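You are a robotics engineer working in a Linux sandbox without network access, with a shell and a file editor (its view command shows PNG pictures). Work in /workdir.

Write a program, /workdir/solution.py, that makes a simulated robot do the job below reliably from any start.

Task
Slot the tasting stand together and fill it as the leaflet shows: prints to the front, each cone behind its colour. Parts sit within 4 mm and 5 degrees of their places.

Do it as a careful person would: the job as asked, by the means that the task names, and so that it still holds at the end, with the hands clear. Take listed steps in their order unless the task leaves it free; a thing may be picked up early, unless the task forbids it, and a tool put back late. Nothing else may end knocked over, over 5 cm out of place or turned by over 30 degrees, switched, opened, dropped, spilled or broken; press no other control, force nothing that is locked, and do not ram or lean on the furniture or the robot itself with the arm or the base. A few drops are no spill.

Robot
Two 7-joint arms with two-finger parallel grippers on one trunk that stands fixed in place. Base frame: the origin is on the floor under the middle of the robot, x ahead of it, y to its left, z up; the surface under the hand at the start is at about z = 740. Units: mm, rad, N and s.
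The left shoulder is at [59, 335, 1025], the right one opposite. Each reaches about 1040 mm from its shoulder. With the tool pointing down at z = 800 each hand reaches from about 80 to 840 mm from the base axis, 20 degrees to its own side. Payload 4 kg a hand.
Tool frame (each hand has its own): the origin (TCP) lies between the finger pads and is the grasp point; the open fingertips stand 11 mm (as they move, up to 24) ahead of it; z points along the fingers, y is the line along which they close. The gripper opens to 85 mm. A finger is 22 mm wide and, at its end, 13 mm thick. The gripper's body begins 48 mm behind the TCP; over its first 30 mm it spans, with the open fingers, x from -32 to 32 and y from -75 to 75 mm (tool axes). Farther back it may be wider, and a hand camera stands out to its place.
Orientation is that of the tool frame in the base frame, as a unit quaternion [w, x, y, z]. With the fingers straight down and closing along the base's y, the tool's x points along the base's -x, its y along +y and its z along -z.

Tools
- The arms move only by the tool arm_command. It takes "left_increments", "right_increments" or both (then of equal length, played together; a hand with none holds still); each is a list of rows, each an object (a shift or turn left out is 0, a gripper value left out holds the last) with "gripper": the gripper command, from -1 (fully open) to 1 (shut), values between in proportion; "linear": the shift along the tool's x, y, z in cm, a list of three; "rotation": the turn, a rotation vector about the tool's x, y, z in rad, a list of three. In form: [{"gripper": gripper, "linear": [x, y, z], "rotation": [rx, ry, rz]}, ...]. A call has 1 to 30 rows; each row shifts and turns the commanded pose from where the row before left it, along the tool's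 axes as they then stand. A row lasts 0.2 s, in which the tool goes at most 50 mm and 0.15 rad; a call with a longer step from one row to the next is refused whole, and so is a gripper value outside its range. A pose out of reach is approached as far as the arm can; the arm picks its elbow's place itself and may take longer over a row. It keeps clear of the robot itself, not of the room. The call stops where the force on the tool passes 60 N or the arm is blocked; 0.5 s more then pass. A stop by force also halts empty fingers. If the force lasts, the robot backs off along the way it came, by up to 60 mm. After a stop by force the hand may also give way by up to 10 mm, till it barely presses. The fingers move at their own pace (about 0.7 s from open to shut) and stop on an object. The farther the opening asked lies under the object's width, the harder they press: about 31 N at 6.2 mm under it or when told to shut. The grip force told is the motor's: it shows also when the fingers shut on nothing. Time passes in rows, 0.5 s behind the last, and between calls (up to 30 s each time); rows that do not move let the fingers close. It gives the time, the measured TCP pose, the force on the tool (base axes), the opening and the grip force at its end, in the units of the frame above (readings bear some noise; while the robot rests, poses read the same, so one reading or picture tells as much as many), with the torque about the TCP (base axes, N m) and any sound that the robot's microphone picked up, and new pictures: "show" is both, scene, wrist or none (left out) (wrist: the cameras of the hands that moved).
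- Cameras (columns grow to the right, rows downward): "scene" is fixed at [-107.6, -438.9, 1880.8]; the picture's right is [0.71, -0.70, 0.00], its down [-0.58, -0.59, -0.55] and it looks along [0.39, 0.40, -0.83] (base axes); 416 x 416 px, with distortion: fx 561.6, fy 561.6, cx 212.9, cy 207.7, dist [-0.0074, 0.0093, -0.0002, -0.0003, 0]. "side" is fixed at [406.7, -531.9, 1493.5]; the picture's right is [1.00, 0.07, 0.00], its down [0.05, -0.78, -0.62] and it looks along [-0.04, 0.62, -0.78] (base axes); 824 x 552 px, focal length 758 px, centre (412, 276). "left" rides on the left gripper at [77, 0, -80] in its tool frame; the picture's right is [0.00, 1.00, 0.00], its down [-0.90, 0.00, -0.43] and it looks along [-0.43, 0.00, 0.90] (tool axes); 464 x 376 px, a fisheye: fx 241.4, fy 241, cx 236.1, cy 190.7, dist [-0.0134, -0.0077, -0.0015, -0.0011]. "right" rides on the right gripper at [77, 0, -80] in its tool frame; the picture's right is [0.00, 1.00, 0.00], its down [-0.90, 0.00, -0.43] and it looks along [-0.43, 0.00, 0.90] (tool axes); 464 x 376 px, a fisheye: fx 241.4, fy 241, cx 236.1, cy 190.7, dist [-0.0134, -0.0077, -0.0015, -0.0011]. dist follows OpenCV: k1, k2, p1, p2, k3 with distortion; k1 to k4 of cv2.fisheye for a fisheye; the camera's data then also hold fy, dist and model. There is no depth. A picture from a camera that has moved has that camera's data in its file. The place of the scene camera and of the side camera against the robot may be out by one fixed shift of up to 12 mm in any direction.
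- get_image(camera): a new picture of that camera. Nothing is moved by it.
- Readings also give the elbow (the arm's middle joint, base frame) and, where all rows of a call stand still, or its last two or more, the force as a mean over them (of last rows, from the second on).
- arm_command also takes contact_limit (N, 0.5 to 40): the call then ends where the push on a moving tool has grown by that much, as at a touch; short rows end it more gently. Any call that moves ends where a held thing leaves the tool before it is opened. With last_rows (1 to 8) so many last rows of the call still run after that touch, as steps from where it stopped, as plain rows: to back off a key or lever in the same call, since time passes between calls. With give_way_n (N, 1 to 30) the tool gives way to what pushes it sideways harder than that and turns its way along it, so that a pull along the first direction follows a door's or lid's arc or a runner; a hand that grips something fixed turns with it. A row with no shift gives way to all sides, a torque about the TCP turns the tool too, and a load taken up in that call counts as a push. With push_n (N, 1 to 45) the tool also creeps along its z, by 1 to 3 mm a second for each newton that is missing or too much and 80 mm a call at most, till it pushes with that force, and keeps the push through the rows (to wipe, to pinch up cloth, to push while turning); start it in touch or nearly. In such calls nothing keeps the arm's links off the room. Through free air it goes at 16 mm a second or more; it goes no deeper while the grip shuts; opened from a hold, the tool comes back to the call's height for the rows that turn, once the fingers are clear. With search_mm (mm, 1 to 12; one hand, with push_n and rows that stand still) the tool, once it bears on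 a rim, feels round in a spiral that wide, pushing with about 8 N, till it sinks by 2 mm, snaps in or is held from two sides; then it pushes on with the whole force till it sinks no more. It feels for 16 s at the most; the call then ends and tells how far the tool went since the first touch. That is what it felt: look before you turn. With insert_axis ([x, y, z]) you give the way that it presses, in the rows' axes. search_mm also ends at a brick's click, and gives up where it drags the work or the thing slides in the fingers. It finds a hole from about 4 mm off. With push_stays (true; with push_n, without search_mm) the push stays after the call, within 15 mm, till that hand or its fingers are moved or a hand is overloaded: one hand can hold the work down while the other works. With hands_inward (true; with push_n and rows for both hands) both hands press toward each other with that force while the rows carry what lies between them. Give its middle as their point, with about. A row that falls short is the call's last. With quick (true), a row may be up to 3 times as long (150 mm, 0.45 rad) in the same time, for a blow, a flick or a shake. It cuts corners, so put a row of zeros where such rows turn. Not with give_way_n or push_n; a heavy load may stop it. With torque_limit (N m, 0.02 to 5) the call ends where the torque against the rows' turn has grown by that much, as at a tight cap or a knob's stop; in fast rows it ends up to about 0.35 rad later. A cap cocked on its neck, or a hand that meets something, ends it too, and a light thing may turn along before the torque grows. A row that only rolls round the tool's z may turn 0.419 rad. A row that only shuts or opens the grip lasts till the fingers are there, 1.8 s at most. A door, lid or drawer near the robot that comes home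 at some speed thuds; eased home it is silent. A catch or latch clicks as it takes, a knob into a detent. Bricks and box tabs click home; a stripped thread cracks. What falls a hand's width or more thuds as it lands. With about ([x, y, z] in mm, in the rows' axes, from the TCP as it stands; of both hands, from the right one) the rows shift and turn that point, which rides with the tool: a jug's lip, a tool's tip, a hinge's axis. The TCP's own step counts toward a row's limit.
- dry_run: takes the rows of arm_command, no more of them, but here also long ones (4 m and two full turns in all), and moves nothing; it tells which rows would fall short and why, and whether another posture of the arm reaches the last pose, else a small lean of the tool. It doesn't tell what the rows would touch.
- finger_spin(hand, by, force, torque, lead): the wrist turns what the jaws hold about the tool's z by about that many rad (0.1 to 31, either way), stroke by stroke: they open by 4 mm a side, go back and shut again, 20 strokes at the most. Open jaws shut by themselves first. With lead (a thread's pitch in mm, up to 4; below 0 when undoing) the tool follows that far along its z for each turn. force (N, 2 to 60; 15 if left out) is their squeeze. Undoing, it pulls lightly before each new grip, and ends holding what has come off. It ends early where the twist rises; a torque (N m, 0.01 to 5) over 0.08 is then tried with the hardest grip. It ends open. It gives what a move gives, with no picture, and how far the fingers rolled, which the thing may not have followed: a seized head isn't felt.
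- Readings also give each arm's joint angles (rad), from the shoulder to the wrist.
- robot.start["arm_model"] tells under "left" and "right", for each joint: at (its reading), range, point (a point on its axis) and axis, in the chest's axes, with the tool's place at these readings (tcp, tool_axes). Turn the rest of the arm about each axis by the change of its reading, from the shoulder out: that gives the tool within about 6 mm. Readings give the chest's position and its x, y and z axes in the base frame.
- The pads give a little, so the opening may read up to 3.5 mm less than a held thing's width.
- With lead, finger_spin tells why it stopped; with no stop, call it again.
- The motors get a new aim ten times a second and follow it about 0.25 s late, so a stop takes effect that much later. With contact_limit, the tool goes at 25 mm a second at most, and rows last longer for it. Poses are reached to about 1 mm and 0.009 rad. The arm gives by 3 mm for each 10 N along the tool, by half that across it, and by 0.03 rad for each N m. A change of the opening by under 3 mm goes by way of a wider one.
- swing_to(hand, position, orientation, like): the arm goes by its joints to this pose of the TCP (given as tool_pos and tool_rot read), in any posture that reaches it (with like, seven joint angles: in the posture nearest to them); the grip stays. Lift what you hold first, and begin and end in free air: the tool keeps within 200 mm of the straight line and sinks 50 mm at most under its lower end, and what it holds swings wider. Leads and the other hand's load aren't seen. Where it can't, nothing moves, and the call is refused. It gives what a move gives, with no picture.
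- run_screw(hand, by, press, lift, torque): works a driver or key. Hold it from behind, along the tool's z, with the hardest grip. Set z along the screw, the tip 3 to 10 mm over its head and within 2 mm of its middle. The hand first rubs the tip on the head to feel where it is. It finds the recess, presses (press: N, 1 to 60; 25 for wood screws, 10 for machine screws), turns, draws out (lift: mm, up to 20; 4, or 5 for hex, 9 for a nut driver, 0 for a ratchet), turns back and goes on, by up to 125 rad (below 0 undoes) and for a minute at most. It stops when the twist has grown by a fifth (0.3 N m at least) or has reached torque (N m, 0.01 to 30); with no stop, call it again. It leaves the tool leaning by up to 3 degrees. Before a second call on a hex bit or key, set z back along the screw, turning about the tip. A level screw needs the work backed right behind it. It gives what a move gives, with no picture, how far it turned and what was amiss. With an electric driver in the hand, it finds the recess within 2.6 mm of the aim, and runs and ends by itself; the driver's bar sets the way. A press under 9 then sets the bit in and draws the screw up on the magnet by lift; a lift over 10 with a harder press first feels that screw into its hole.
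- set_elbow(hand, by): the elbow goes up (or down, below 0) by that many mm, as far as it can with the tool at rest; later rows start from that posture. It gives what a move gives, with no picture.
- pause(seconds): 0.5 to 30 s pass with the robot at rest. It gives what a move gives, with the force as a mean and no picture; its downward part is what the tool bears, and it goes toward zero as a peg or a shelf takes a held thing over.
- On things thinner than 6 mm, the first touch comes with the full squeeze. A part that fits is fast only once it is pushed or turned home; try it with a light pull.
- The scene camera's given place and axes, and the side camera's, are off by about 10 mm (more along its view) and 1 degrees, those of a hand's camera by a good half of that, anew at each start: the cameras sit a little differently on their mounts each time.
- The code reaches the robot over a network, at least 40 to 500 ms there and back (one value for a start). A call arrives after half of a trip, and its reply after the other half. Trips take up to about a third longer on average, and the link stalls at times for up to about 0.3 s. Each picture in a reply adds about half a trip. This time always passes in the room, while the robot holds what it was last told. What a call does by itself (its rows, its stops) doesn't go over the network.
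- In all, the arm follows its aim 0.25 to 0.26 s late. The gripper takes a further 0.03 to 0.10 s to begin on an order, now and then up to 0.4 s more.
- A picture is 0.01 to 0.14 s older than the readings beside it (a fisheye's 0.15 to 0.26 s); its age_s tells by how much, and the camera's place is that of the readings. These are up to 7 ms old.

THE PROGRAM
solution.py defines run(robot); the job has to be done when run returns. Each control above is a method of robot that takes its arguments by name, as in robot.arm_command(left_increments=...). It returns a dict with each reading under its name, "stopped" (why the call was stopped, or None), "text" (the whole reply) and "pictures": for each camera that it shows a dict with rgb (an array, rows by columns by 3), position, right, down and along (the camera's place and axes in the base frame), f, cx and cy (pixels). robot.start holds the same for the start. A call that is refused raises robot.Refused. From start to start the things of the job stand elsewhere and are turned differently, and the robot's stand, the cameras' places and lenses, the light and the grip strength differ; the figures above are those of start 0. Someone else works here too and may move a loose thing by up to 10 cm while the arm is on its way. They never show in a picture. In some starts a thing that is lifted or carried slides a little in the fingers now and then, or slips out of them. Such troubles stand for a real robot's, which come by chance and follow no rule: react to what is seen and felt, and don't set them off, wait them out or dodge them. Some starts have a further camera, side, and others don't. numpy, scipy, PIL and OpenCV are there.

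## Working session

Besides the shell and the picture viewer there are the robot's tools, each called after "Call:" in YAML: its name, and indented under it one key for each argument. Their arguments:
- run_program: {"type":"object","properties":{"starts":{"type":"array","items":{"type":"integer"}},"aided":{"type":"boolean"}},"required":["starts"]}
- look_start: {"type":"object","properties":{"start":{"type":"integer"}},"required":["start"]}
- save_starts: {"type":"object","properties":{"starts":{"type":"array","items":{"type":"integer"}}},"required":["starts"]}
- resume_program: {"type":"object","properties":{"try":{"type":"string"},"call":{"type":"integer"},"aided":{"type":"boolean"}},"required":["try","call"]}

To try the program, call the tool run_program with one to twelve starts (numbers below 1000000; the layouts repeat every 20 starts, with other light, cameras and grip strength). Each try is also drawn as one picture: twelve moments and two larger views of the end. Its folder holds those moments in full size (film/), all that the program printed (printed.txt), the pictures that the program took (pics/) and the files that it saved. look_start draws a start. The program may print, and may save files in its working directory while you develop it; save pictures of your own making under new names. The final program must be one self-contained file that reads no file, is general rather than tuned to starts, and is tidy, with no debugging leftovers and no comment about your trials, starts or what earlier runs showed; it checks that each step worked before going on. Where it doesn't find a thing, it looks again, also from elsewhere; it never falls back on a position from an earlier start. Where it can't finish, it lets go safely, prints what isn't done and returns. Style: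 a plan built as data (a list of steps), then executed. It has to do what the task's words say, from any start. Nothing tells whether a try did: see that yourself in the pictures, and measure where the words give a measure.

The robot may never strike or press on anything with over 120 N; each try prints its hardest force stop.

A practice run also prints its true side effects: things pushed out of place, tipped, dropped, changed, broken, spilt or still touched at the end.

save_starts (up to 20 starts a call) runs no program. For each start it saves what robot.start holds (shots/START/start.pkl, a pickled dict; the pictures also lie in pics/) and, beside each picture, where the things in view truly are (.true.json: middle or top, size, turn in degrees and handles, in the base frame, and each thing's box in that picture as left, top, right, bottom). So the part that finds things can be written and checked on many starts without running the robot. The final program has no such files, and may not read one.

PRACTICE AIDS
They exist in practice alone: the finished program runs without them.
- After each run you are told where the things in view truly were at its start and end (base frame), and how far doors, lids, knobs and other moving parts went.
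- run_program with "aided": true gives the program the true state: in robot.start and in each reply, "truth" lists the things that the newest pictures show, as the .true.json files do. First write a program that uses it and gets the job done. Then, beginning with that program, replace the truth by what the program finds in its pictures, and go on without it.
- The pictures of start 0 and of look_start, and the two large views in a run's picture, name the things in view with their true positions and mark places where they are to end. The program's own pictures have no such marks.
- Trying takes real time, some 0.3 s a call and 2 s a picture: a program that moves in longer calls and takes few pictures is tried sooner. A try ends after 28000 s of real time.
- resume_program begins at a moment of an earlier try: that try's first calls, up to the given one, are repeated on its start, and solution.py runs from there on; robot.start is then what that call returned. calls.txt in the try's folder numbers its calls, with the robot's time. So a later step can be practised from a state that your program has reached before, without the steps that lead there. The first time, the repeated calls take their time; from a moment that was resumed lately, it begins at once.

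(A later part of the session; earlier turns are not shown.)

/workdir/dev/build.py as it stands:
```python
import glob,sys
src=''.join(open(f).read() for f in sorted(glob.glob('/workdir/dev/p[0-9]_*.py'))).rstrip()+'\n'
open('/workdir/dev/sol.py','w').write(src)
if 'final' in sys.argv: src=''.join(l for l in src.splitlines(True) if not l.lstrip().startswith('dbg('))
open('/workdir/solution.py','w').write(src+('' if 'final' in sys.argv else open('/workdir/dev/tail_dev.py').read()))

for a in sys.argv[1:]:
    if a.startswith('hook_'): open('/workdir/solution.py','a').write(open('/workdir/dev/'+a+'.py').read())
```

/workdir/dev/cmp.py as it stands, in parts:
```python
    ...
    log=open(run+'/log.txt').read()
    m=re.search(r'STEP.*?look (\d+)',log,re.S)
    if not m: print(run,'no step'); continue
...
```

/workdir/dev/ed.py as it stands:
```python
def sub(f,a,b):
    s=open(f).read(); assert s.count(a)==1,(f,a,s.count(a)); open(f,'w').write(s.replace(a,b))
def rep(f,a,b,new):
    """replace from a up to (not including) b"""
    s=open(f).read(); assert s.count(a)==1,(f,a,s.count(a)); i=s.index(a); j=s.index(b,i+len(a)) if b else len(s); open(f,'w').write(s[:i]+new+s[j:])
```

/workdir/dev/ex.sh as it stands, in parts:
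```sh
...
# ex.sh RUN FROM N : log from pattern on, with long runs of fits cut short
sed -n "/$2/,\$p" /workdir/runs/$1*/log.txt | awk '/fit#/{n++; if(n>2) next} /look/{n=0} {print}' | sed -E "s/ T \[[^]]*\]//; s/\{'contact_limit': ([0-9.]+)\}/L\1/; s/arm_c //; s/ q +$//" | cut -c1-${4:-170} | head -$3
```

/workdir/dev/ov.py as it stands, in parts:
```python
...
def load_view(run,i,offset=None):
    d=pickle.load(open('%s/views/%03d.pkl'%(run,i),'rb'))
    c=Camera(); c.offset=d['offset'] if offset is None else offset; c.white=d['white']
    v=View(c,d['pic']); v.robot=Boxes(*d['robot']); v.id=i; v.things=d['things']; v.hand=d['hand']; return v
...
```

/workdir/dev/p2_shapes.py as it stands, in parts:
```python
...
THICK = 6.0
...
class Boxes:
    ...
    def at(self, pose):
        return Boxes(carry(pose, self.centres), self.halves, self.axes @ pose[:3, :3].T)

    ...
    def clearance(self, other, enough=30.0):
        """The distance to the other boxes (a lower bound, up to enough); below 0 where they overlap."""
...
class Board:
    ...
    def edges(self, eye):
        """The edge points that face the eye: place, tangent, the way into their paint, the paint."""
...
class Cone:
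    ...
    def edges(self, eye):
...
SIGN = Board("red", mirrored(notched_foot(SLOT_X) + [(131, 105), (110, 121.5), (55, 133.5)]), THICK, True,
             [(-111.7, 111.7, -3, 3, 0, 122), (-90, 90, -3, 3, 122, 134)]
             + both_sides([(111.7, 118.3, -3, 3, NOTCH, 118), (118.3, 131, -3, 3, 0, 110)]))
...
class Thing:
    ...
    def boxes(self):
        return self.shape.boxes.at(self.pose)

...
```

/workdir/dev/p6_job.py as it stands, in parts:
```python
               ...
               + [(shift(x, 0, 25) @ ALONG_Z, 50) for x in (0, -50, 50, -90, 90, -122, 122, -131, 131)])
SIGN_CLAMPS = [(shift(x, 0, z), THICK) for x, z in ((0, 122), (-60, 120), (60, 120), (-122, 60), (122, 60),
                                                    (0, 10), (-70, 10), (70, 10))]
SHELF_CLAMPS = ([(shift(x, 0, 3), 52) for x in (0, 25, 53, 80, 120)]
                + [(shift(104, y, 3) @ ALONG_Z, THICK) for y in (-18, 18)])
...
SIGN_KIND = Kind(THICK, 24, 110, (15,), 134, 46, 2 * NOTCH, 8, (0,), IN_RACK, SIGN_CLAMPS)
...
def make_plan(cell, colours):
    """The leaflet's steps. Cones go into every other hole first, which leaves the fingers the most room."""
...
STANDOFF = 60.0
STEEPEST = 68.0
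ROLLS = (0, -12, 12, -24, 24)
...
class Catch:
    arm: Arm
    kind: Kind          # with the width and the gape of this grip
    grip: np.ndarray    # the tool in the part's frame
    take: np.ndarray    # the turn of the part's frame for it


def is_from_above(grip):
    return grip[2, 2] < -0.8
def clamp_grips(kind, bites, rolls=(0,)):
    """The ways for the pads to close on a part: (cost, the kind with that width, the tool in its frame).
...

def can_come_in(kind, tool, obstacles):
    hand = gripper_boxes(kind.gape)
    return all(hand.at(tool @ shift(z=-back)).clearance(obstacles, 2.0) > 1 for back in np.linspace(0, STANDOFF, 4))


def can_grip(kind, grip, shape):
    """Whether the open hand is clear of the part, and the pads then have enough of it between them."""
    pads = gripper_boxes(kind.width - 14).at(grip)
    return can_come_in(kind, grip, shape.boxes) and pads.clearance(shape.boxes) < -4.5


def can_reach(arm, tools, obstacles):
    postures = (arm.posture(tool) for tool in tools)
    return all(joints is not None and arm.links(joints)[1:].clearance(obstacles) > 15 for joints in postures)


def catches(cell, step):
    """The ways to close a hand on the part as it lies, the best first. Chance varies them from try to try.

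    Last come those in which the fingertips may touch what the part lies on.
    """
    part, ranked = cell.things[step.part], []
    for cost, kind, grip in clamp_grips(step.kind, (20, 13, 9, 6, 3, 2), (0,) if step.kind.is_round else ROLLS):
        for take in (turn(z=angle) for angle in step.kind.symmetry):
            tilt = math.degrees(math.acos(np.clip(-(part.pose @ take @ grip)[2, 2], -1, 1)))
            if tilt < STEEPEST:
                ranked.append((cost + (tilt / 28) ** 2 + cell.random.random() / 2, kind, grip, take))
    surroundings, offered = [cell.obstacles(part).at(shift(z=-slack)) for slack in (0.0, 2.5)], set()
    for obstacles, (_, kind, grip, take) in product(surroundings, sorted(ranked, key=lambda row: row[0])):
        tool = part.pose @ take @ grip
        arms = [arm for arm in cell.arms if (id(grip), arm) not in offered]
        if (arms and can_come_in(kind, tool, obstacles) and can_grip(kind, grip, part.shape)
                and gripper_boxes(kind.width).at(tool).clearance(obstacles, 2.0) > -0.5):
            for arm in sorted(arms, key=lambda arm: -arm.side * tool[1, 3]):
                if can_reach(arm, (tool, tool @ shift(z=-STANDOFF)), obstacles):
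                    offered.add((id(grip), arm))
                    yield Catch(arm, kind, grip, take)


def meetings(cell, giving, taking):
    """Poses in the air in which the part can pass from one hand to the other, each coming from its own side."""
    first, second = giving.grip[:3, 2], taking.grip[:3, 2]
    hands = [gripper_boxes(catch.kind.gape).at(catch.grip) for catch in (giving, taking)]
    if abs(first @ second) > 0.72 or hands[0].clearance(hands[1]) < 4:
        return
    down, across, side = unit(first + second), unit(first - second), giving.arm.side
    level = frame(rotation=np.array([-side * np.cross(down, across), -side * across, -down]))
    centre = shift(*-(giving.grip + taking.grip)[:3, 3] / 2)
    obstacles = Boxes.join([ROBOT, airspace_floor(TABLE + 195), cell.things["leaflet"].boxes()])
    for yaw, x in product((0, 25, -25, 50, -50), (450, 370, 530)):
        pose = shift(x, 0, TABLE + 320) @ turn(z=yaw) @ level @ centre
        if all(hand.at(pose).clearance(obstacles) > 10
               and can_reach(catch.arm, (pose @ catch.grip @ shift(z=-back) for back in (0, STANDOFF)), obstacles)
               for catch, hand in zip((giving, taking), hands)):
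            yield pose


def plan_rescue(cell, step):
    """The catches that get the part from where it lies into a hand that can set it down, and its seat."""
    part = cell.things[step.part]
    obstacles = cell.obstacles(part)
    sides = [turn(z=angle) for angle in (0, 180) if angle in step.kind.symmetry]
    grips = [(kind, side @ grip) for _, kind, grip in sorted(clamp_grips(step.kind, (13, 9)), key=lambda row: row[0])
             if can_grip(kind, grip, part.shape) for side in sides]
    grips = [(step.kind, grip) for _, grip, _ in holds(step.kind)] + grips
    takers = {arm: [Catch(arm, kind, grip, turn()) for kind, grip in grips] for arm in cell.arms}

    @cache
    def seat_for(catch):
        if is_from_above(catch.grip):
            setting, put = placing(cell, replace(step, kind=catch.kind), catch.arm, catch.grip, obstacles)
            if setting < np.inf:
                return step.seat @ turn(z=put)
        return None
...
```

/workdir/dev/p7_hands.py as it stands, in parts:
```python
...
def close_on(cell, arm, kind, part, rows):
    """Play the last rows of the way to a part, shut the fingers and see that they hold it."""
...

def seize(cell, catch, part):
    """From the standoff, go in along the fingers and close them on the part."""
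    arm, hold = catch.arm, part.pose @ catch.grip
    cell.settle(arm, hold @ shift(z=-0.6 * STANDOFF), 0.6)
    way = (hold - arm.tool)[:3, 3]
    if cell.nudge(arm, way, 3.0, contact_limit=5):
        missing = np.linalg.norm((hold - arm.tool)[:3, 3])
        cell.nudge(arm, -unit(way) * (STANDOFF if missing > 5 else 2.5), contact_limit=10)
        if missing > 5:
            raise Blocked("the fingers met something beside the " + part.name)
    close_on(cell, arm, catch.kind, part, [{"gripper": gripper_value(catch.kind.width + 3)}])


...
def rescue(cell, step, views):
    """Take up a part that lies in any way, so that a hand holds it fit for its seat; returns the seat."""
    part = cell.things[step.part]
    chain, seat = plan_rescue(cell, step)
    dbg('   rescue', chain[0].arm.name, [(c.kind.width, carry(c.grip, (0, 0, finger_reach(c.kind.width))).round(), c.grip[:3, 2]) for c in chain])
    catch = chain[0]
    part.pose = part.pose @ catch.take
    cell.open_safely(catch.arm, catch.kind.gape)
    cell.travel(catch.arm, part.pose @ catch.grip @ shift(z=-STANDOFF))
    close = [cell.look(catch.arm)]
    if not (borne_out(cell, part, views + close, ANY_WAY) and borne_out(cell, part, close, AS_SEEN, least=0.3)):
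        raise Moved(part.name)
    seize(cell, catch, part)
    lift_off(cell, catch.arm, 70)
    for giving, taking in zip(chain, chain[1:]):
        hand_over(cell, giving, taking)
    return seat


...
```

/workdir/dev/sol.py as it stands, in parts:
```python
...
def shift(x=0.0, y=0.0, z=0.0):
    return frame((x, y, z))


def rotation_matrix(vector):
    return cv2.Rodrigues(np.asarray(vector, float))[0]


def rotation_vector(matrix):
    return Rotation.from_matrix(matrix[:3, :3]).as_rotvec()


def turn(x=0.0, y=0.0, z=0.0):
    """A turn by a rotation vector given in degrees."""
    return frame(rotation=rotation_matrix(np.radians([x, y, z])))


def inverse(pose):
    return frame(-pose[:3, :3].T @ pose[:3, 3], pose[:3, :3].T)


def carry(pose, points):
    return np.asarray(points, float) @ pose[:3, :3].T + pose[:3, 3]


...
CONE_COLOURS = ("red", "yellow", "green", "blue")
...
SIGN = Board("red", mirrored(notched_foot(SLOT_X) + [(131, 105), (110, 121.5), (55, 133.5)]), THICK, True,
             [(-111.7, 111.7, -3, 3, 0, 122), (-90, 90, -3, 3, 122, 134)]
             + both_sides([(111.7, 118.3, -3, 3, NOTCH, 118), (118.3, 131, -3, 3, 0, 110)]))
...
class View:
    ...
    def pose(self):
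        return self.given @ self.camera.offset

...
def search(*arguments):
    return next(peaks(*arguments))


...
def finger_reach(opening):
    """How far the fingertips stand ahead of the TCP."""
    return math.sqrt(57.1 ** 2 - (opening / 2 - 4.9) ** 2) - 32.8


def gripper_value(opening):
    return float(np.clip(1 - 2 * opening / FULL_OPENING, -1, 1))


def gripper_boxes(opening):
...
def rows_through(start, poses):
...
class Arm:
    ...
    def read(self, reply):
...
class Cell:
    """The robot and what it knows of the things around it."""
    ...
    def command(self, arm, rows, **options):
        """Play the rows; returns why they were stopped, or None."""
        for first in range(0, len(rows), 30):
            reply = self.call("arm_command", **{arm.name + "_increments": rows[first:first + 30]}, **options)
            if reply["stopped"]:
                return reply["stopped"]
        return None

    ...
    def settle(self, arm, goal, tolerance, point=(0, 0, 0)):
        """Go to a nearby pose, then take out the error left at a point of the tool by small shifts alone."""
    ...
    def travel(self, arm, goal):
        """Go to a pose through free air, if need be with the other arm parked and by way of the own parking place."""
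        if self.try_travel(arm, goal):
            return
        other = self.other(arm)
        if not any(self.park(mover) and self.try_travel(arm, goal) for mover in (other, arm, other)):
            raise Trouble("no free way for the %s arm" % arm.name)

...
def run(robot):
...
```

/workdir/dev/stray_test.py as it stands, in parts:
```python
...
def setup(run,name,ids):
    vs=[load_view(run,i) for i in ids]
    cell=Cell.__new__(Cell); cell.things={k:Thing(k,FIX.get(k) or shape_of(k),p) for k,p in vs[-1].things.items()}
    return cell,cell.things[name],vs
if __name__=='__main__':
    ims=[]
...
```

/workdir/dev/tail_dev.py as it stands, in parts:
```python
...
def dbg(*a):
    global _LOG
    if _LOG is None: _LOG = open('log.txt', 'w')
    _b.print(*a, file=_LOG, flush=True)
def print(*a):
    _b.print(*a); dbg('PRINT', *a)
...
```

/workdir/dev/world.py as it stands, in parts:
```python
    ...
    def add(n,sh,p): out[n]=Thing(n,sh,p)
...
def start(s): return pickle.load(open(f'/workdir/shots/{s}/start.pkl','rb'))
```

View /workdir/v.png

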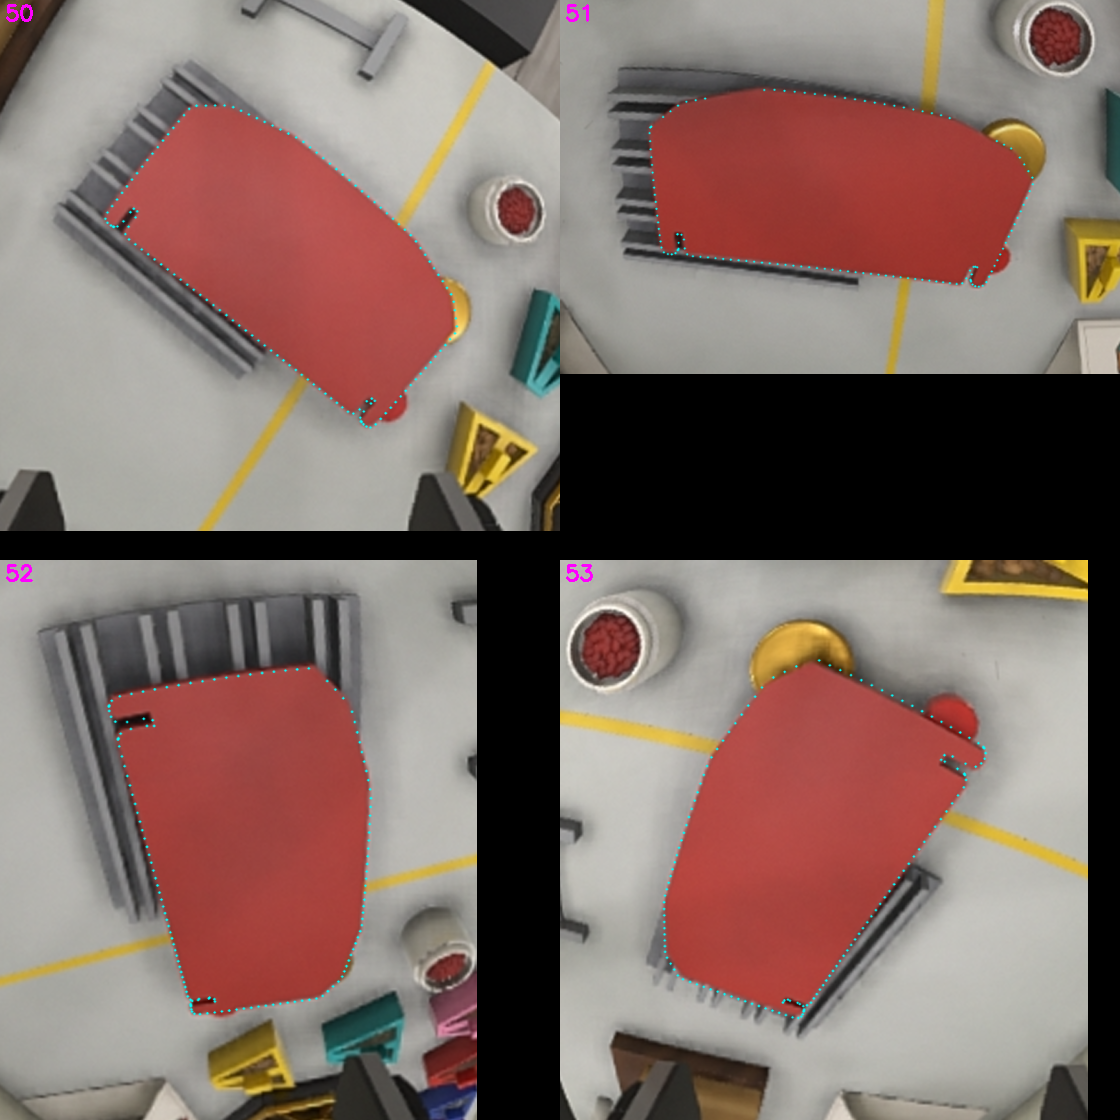

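```bash
cd /workdir; for d in runs/0*; do [ -f $d/log.txt ] || continue; grep -q "^DROPS" $d/log.txt && continue; if grep -q "left the tool\|slipped" $d/log.txt; then echo "== $d"; grep -m1 -B1 -A1 "left the tool" $d/log.txt | sed -E "s/ T \[[^]]*\]//; s/ q \[[^]]*\]//; s/ F \[[^]]*\]//; s/\{'contact_limit': ([0-9.]+)\}/L\1/; s/arm_c //" | cut -c1-140; grep -m1 "^FOUND" $d/log.txt; fi; done 2>&1 | head -60; grep -h "^FOUND sign" runs/0*/log.txt | awk '!s[int($4/5) $5]++' | head
```

```text
== runs/010_start0
#45 145s l 7  [447.1, 303.4, 849.1] w 5.9 29.9 q  
#46 148s l 10 L12 [447.4, 305.6, 880.9] w 0.0 23.4 stopped in row 10 (left hand): the held thing left the tool; the commanded pose is now th
Traceback (most recent call last):
== runs/016_start140
#49 181s r 23  [289.1, -639.8, 1090.9] w 85.0 0.2 
#50 184s l 26  [446.3, 264.7, 1015.7] w 0.1 18.5 stopped in row 8 (left hand): the held thing left the tool; the commanded pose is now the m
TROUBLE Lost('the front side board slipped out of the hand')
== runs/016_start20
#103 305s r 24  [290.0, -639.4, 1089.9] w 85.1 0.0 
#104 307s l 19  [401.8, 256.0, 961.8] w 0.0 26.4 stopped in row 7 (left hand): the held thing left the tool; the commanded pose is now the m
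TROUBLE Lost('the label rail slipped out of the hand')
== runs/017_start1
== runs/017_start11
== runs/017_start2
== runs/017_start3
== runs/017_start4
== runs/017_start5
== runs/017_start7
== runs/017_start9
== runs/018_start0
FOUND label rail [404.29 295.76 774.82] [-0.01 -0.01  1.  ]
== runs/018_start1
FOUND front side board [571.29 131.26 760.79] [ 0.39 -0.89  0.24]
== runs/018_start16
FOUND front side board [534.9  367.82 788.85] [-0.16  0.99 -0.04]
== runs/018_start18
FOUND front side board [469.58 205.14 797.26] [ 0.28 -0.7   0.66]
== runs/018_start2
FOUND label rail [374.38 319.7  775.3 ] [-0.    0.01  1.  ]
== runs/018_start3
FOUND label rail [566.19 136.53 765.85] [ 0.98  0.22 -0.02]
== runs/021_start11
#144 412s r 22  [288.2, -640.6, 1090.1] w 85.1 0.0 
#145 414s l 23  [398.0, 204.7, 960.6] w 0.0 30.2 stopped in row 8 (left hand): the held thing left the tool; the commanded pose is now the m
TROUBLE Trouble('the label rail slipped out of the hand')
FOUND label rail [432.24 244.46 767.1 ] [ 0.97 -0.23 -0.07]
== runs/025_start482
#45 148s l 6  [417.5, 311.7, 841.2] w 6.2 29.6 q  
#46 151s l 10 L12 [417.7, 312.5, 872.3] w 0.0 25.1 stopped in row 10 (left hand): the held thing left the tool; the commanded pose is now th
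TROUBLE Trouble('the front side board slipped out of the hand')
FOUND front side board [421.05 312.07 809.23] [ 0.07 -0.01  1.  ]
== runs/025_start59
#184 524s r 5  [523.0, -270.9, 852.2] w 45.5 31.7 q  
#185 528s r 24 L12 [523.2, -270.8, 914.6] w 0.0 24.4 stopped in row 18 (right hand): the held thing left the tool; the commanded pose is now
TROUBLE Trouble('the red cone slipped out of the hand')
FOUND red cone [ 522.88 -270.37  833.1 ] [0.05 0.05 1.  ]
== runs/027_start62
#162 475s l 14 L12 [509.9, 298.8, 910.1] w 6.2 32.3 
#163 478s l 20  [491.8, 134.2, 1036.9] w 0.0 35.3 heard: thud | stopped in row 12 (left hand): the held thing left the tool; the commanded p
TROUBLE Trouble('the sign board slipped out of the hand')
FOUND sign board [438.45 378.12 768.85] [-0.99  0.15  0.01]
== runs/027_start70
#191 592s r 6  [485.4, -362.2, 851.8] w 45.1 38.6 q  
#192 597s r 24 L12 [485.2, -361.8, 923.9] w 0.0 30.0 stopped in row 21 (right hand): the held thing left the tool; the commanded pose is now
TROUBLE Trouble('the red cone slipped out of the hand')
FOUND red cone [ 485.15 -362.45  833.18] [-0.04 -0.01  1.  ]
FOUND sign board [ 310.13 -172.32  759.21] [-0.27 -0.94 -0.19]
FOUND sign board [ 310.08 -172.36  758.86] [-0.27 -0.94 -0.19]
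FOUND sign board [ 310.01 -172.48  758.91] [-0.27 -0.94 -0.19]
FOUND sign board [ 310.07 -172.39  758.87] [-0.27 -0.94 -0.19]
FOUND sign board [ 310.23 -172.47  758.68] [-0.27 -0.94 -0.19]
FOUND sign board [ 310.05 -172.5   758.81] [-0.27 -0.94 -0.19]
FOUND sign board [ 310.2  -172.42  758.88] [-0.27 -0.94 -0.19]
FOUND sign board [609.45  50.63 869.34] [ 0.24 -0.15  0.96]
FOUND sign board [438.45 378.12 768.85] [-0.99  0.15  0.01]
FOUND sign board [438.47 376.29 767.92] [-0.99  0.15  0.  ]
```

```bash
cd /workdir/dev; export OMP_NUM_THREADS=1; python3 - <<'E'
from ed import *
f='p6_job.py'
rep(f,'SIGN_CLAMPS = ','SHELF_CLAMPS = ','''SIGN_CLAMPS = [(shift(side * x, 0, z), THICK) for side in (-1, 1)
               for x, z in ((15, 122), (45, 122), (65, 120), (85, 116), (122, 90), (122, 60), (122, 34), (122, 14),
                            (15, 10), (55, 10), (92, 10))]
''')
sub(f,'''    take: np.ndarray    # the turn of the part's frame for it


def is_from_above''','''    entry: np.ndarray   # the same while the fingers close
    take: np.ndarray    # the turn of the part's frame for it


def is_from_above''')
sub(f,'''def can_come_in(''','''def hook_grips(kind, shape):
    """The ways to get one finger under the edge of a flat-lying board: (cost, the kind, the grip, the entry).

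    The hand comes in rolled against the board, which only swings into line with the pads as it is lifted.
    """
    outline = shape.edges(2000 * shape.normal)[0]
    for cost, held, grip in clamp_grips(kind, (9, 4, 1)):
        points = carry(inverse(grip), outline)
        points = points[np.abs(points[:, 0]) < 20, 2]
        depth = finger_reach(THICK) - points.min()
        if held.width == THICK and 9 < depth < 24:
            for roll in (-50, -42, -34, 34, 42, 50):
                gape = THICK + 10 + (depth + THICK) * abs(math.tan(math.radians(roll)))
                entry = (grip @ shift(0, math.copysign(THICK / 2, roll), points.min()) @ turn(x=-roll)
                         @ shift(0, -math.copysign(gape / 2 - 2.5, roll), depth - finger_reach(gape)))
                yield cost + abs(roll) / 10, replace(held, gape=gape), grip, entry


def can_come_in(''')
rep(f,'def catches(','def meetings(','''def catches(cell, step):
    """The ways to close a hand on the part as it lies, the best first. Chance varies them from try to try.

    Later come those in which the fingertips may touch what the part lies on, and last the hooks.
    """
    part, offered = cell.things[step.part], set()
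    surroundings = [cell.obstacles(part).at(shift(z=-slack)) for slack in (0.0, 2.5)]
    clamps = clamp_grips(step.kind, (20, 13, 9, 6, 3, 2), (0,) if step.kind.is_round else ROLLS)
    for grips in (((*clamp, clamp[2]) for clamp in clamps), hook_grips(step.kind, part.shape)):
        ranked = []
        for (cost, kind, grip, entry), take in product(grips, [turn(z=angle) for angle in step.kind.symmetry]):
            tilt = math.degrees(math.acos(np.clip(-(part.pose @ take @ entry)[2, 2], -1, 1)))
            if tilt < STEEPEST:
                ranked.append((cost + (tilt / 28) ** 2 + cell.random.random() / 2, kind, grip, entry, take))
        for obstacles, (_, kind, grip, entry, take) in product(surroundings, sorted(ranked, key=lambda row: row[0])):
            tool = part.pose @ take @ entry
            arms = [arm for arm in cell.arms if (entry.tobytes(), arm) not in offered]
            if (arms and can_come_in(kind, tool, obstacles) and can_grip(kind, grip, part.shape)
                    and gripper_boxes(kind.width).at(tool).clearance(obstacles, 2.0) > -0.5):
                for arm in sorted(arms, key=lambda arm: -arm.side * tool[1, 3]):
                    if can_reach(arm, (tool, tool @ shift(z=-STANDOFF)), obstacles):
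                        offered.add((entry.tobytes(), arm))
                        yield Catch(arm, kind, grip, entry, take)


''')
sub(f,'Catch(arm, kind, grip, turn())','Catch(arm, kind, grip, grip, turn())')
f='p7_hands.py'
rep(f,'def seize(','    cell.settle(arm, hold @ shift(z=-0.6','''def swing_up(cell, catch, part):
    """With a finger under its edge, shut the hand and raise the board about its far edge till the pads lie on it."""
    arm, corners = catch.arm, part.shape.boxes.corners.reshape(-1, 3)
    lever = catch.grip[:3, 3] - corners[np.argmax(corners @ catch.grip[:3, 2])]
    swing = rotation_vector(catch.entry @ inverse(catch.grip))
    arc = [shift(*part.pose[:3, :3] @ (rotation_matrix(share * swing) @ lever - lever)) @ arm.tool
           for share in np.linspace(0.05, 1, 20)]
    cell.command(arm, [{"gripper": 1}, {}])
    cell.command(arm, rows_through(arm.tool, arc), contact_limit=25)
    part.pose = arm.tool @ inverse(catch.grip)


def seize(cell, catch, part):
    """From the standoff, go in along the fingers and close them on the part."""
    arm, hold = catch.arm, part.pose @ catch.entry
''')
sub(f,'''    close_on(cell, arm, catch.kind, part, [{"gripper": gripper_value(catch.kind.width + 3)}])
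''','''    if catch.entry is catch.grip:
        close_on(cell, arm, catch.kind, part, [{"gripper": gripper_value(catch.kind.width + 3)}])
    else:
        swing_up(cell, catch, part)
        close_on(cell, arm, catch.kind, part, [])
''')
sub(f,'cell.travel(catch.arm, part.pose @ catch.grip @ shift(z=-STANDOFF))','cell.travel(catch.arm, part.pose @ catch.entry @ shift(z=-STANDOFF))')
sub('p2_shapes.py','(-90, 90, -3, 3, 122, 134)]','(-100, 100, -3, 3, 122, 127), (-75, 75, -3, 3, 127, 134)]')
E
python3 build.py; sed -n 1,45p rescue2.py
```

```text
from stray2 import *
from world import start
def plan_of(cell): return {s.part:s for s in make_plan(cell,CONE_COLOURS)}
done=set()
for (run,name,ids),pose in C.items():
    if pose is None or (run,name) in done or not any(a.split(':')[0] in run+'/' and a.split(':')[1] in name for a in sys.argv[1:]): continue
    done.add((run,name))
    c0,part,vs=setup(run,name,ids)
    cell=Cell(types.SimpleNamespace(start=start(int(run.split('start')[1])%20))); cell.things=c0.things
    part.pose=pose; t=time.time(); step=plan_of(cell)[name]
    try:
        chain,seat=plan_rescue(cell,step); c=chain[0]; tool=part.pose@c.take@c.grip
        r=(c.arm.name,'tilt %.0f'%math.degrees(math.acos(-tool[2,2])),*['%g %s %s'%(c.kind.width,carry(c.grip,(0,0,finger_reach(c.kind.width))).round(),c.grip[:3,2].round(1)) for c in chain])
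    except Trouble as e: r=('NONE',len(list(catches(cell,step))))
    print(run[-11:],name,part.pose[:3,2],*r,'%.0fs'%(time.time()-t),flush=True)
```

```bash
cd /workdir/dev; export OMP_NUM_THREADS=1; python3 - <<'E'
from ed import *
f='p6_job.py'
rep(f,'''    for cost, held, grip in clamp_grips(kind, (9, 4, 1)):''','def can_come_in(','''    thin = replace(kind, clamps=[(clamp, width) for clamp, width in kind.clamps if width == THICK])
    for cost, held, grip in clamp_grips(thin, (9, 4, 1)):
        points = carry(inverse(grip), outline)
        edge = points[np.abs(points[:, 0]) < 16, 2].min()
        depth = finger_reach(THICK) - edge
        for roll in (-50, -42, -34, 34, 42, 50) if 9 < depth < 24 else ():
            gape = THICK + 10 + (depth + THICK) * abs(math.tan(math.radians(roll)))
            entry = (grip @ shift(0, math.copysign(THICK / 2, roll), edge) @ turn(x=roll)
                     @ shift(0, -math.copysign(gape / 2 - 2.5, roll), depth - finger_reach(gape)))
            yield cost + abs(roll) / 10, replace(held, gape=gape), grip, entry


''')
E
python3 build.py; cat > t4.py <<'E'
from stray_test import *
from world import start
def plan_of(cell): return {s.part:s for s in make_plan(cell,CONE_COLOURS)}
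def cell_at_sign(run):
    L=open(run+'/log.txt').read(); i=int(re.search(r'look (\d+)',L[L.index('STEP sign'):])[1])
    c0,part,vs=setup(run,'sign board',[i])
    cell=Cell(types.SimpleNamespace(start=start(int(run.split('start')[1])%20))); cell.things=c0.things
    return cell,part
def tryplan(cell,part,label):
    t=time.time(); step=plan_of(cell)[part.name]
    try:
        chain,seat=plan_rescue(cell,step); c=chain[0]; tool=part.pose@c.take@c.entry
        r=(c.arm.name,'tilt %.0f'%math.degrees(math.acos(-tool[2,2])),'gape %.0f'%c.kind.gape,tool[:3,3].round(),*['%s %s'%(carry(c.grip,(0,0,finger_reach(c.kind.width))).round(),c.grip[:3,2].round(1)) for c in chain])
    except Trouble as e: r=('NONE',len(list(catches(cell,step))))
    print(label,*r,'%.0fs'%(time.time()-t),flush=True)
if __name__=='__main__':
    G=list(hook_grips(SIGN_KIND,SIGN)); cl=np.array([gripper_boxes(k.gape).at(e).clearance(SIGN.boxes) for _,k,g,e in G]); print(len(G),np.percentile(cl,[0,5,25,50,75,100]))
    cell,part=cell_at_sign('/workdir/runs/027_start62'); part.pose=load_view('/workdir/runs/027_start62',53).things['sign board']; tryplan(cell,part,'real')
    for s in (60,63,65,69,70,71):
        cell,part=cell_at_sign('/workdir/runs/027_start%d'%s); rack=cell.things['rack'].pose
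        for lab,p in (('front',shift(0,62,27.5)@turn(x=90)),('front+40',shift(40,50,27.5)@turn(z=6)@turn(x=90)),('back',shift(0,70,29)@turn(x=-101))):
            part.pose=rack@p; tryplan(cell,part,'%d %s'%(s,lab))
E
timeout 560 python3 t4.py
```

```text
3672 [-16.5  -14.55 -11.86  -9.95  -7.75  -3.52]
real NONE 0 19s
60 front NONE 0 21s
60 front+40 NONE 0 21s
60 back NONE 0 20s
63 front NONE 0 19s
63 front+40 NONE 0 19s
63 back NONE 0 20s
65 front NONE 0 20s
65 front+40 NONE 0 21s
65 back NONE 0 19s
69 front NONE 0 19s
69 front+40 NONE 0 19s
69 back NONE 0 20s
70 front NONE 0 19s
70 front+40 NONE 0 21s
70 back NONE 0 20s
71 front NONE 0 18s
71 front+40 NONE 0 16s
71 back NONE 0 18s
```

```bash
cd /workdir/dev; export OMP_NUM_THREADS=1; sed -i 's/edge) @ turn(x=roll)/edge) @ turn(x=-roll)/' p6_job.py; python3 build.py; timeout 560 python3 t4.py
```

```text
3672 [-0.82  0.15  1.57  2.5   2.84  4.24]
real left tilt 48 gape 39 [397. 453. 780.] [-63.  -0. 117.] [ 0.5 -0.  -0.9] 4s
60 front left tilt 40 gape 45 [544. 208. 780.] [113.   0.  14.] [-1.  0.  0.] [ 0.  0. 95.] [ 0.  0. -1.] 5s
60 front+40 right tilt 48 gape 38 [538. 156. 780.] [113.   0.  34.] [-1.  0.  0.] [ 0.  0. 95.] [ 0.  0. -1.] 4s
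60 back left tilt 30 gape 45 [581. 213. 779.] [121.   0.  18.] [-0.3  0.   1. ] [-7.  0. 97.] [-0.5  0.  -0.9] 7s
63 front left tilt 40 gape 45 [604. 383. 780.] [-113.   -0.   34.] [ 1. -0.  0.] [ 0.  0. 95.] [ 0.  0. -1.] 4s
63 front+40 right tilt 40 gape 44 [544. 137. 782.] [ 65.   0. 116.] [ 0.  0. -1.] 4s
63 back left tilt 29 gape 45 [692. 152. 779.] [121.   0.  18.] [-0.3  0.   1. ] [-7.  0. 97.] [-0.5  0.  -0.9] 7s
65 front left tilt 40 gape 43 [549. 417. 781.] [-118.    0.   35.] [1.  0.  0.3] [-4.  0. 96.] [-0.3  0.  -1. ] 5s
65 front+40 right tilt 40 gape 44 [490. 166. 780.] [ 65.   0. 116.] [ 0.  0. -1.] 5s
65 back left tilt 39 gape 41 [606. 425. 780.] [-118.   -0.   15.] [ 1.  -0.   0.3] [-4.  0. 96.] [-0.3  0.  -1. ] 22s
69 front left tilt 48 gape 38 [478. 399. 780.] [-113.    0.   90.] [1. 0. 0.] [ 0.  0. 95.] [ 0.  0. -1.] 5s
69 front+40 NONE 0 16s
69 back left tilt 45 gape 33 [580. 418. 779.] [-121.   -0.   18.] [ 0.3 -0.   1. ] [ 7.  0. 97.] [ 0.5  0.  -0.9] 4s
70 front left tilt 40 gape 43 [556. 305. 781.] [-118.    0.   35.] [1.  0.  0.3] [ 0.  0. 95.] [ 0.  0. -1.] 5s
70 front+40 left tilt 40 gape 42 [407.  95. 781.] [ 64.   0. 116.] [-0.3  0.  -1. ] [ 7.  0. 97.] [ 0.5  0.  -0.9] 4s
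70 back left tilt 38 gape 38 [606. 293. 779.] [-121.   -0.   18.] [ 0.3 -0.   1. ] [ 7.  0. 97.] [ 0.5  0.  -0.9] 4s
71 front left tilt 40 gape 45 [466. 121. 780.] [113.   0.  34.] [-1.  0.  0.] [ 0.  0. 95.] [ 0.  0. -1.] 4s
71 front+40 left tilt 40 gape 45 [486. 104. 780.] [93.  0. 14.] [0.3 0.  1. ] [ 8. -0. 97.] [ 0.5 -0.  -0.9] 4s
71 back left tilt 38 gape 38 [558. 351. 779.] [-121.   -0.   18.] [ 0.3 -0.   1. ] [ 7.  0. 97.] [ 0.5  0.  -0.9] 5s
```

```bash
cd /workdir/dev; cat > hook_sign.py <<'E'

def make_plan(cell, colours):
    plan = _make_plan(cell, colours); _RNG.seed(repr(cell.robot.start['right_tool_pos']) + 'sign')
    _DROPS['sign board'] = _RNG.uniform(80, 200)
    dbg('DROPS', _DROPS)
    return plan[:5]
ATTEMPTS = 5
def inspect(cell, plan): pass
E
python3 build.py hook_drop hook_sign
```

```text
(no output)
```

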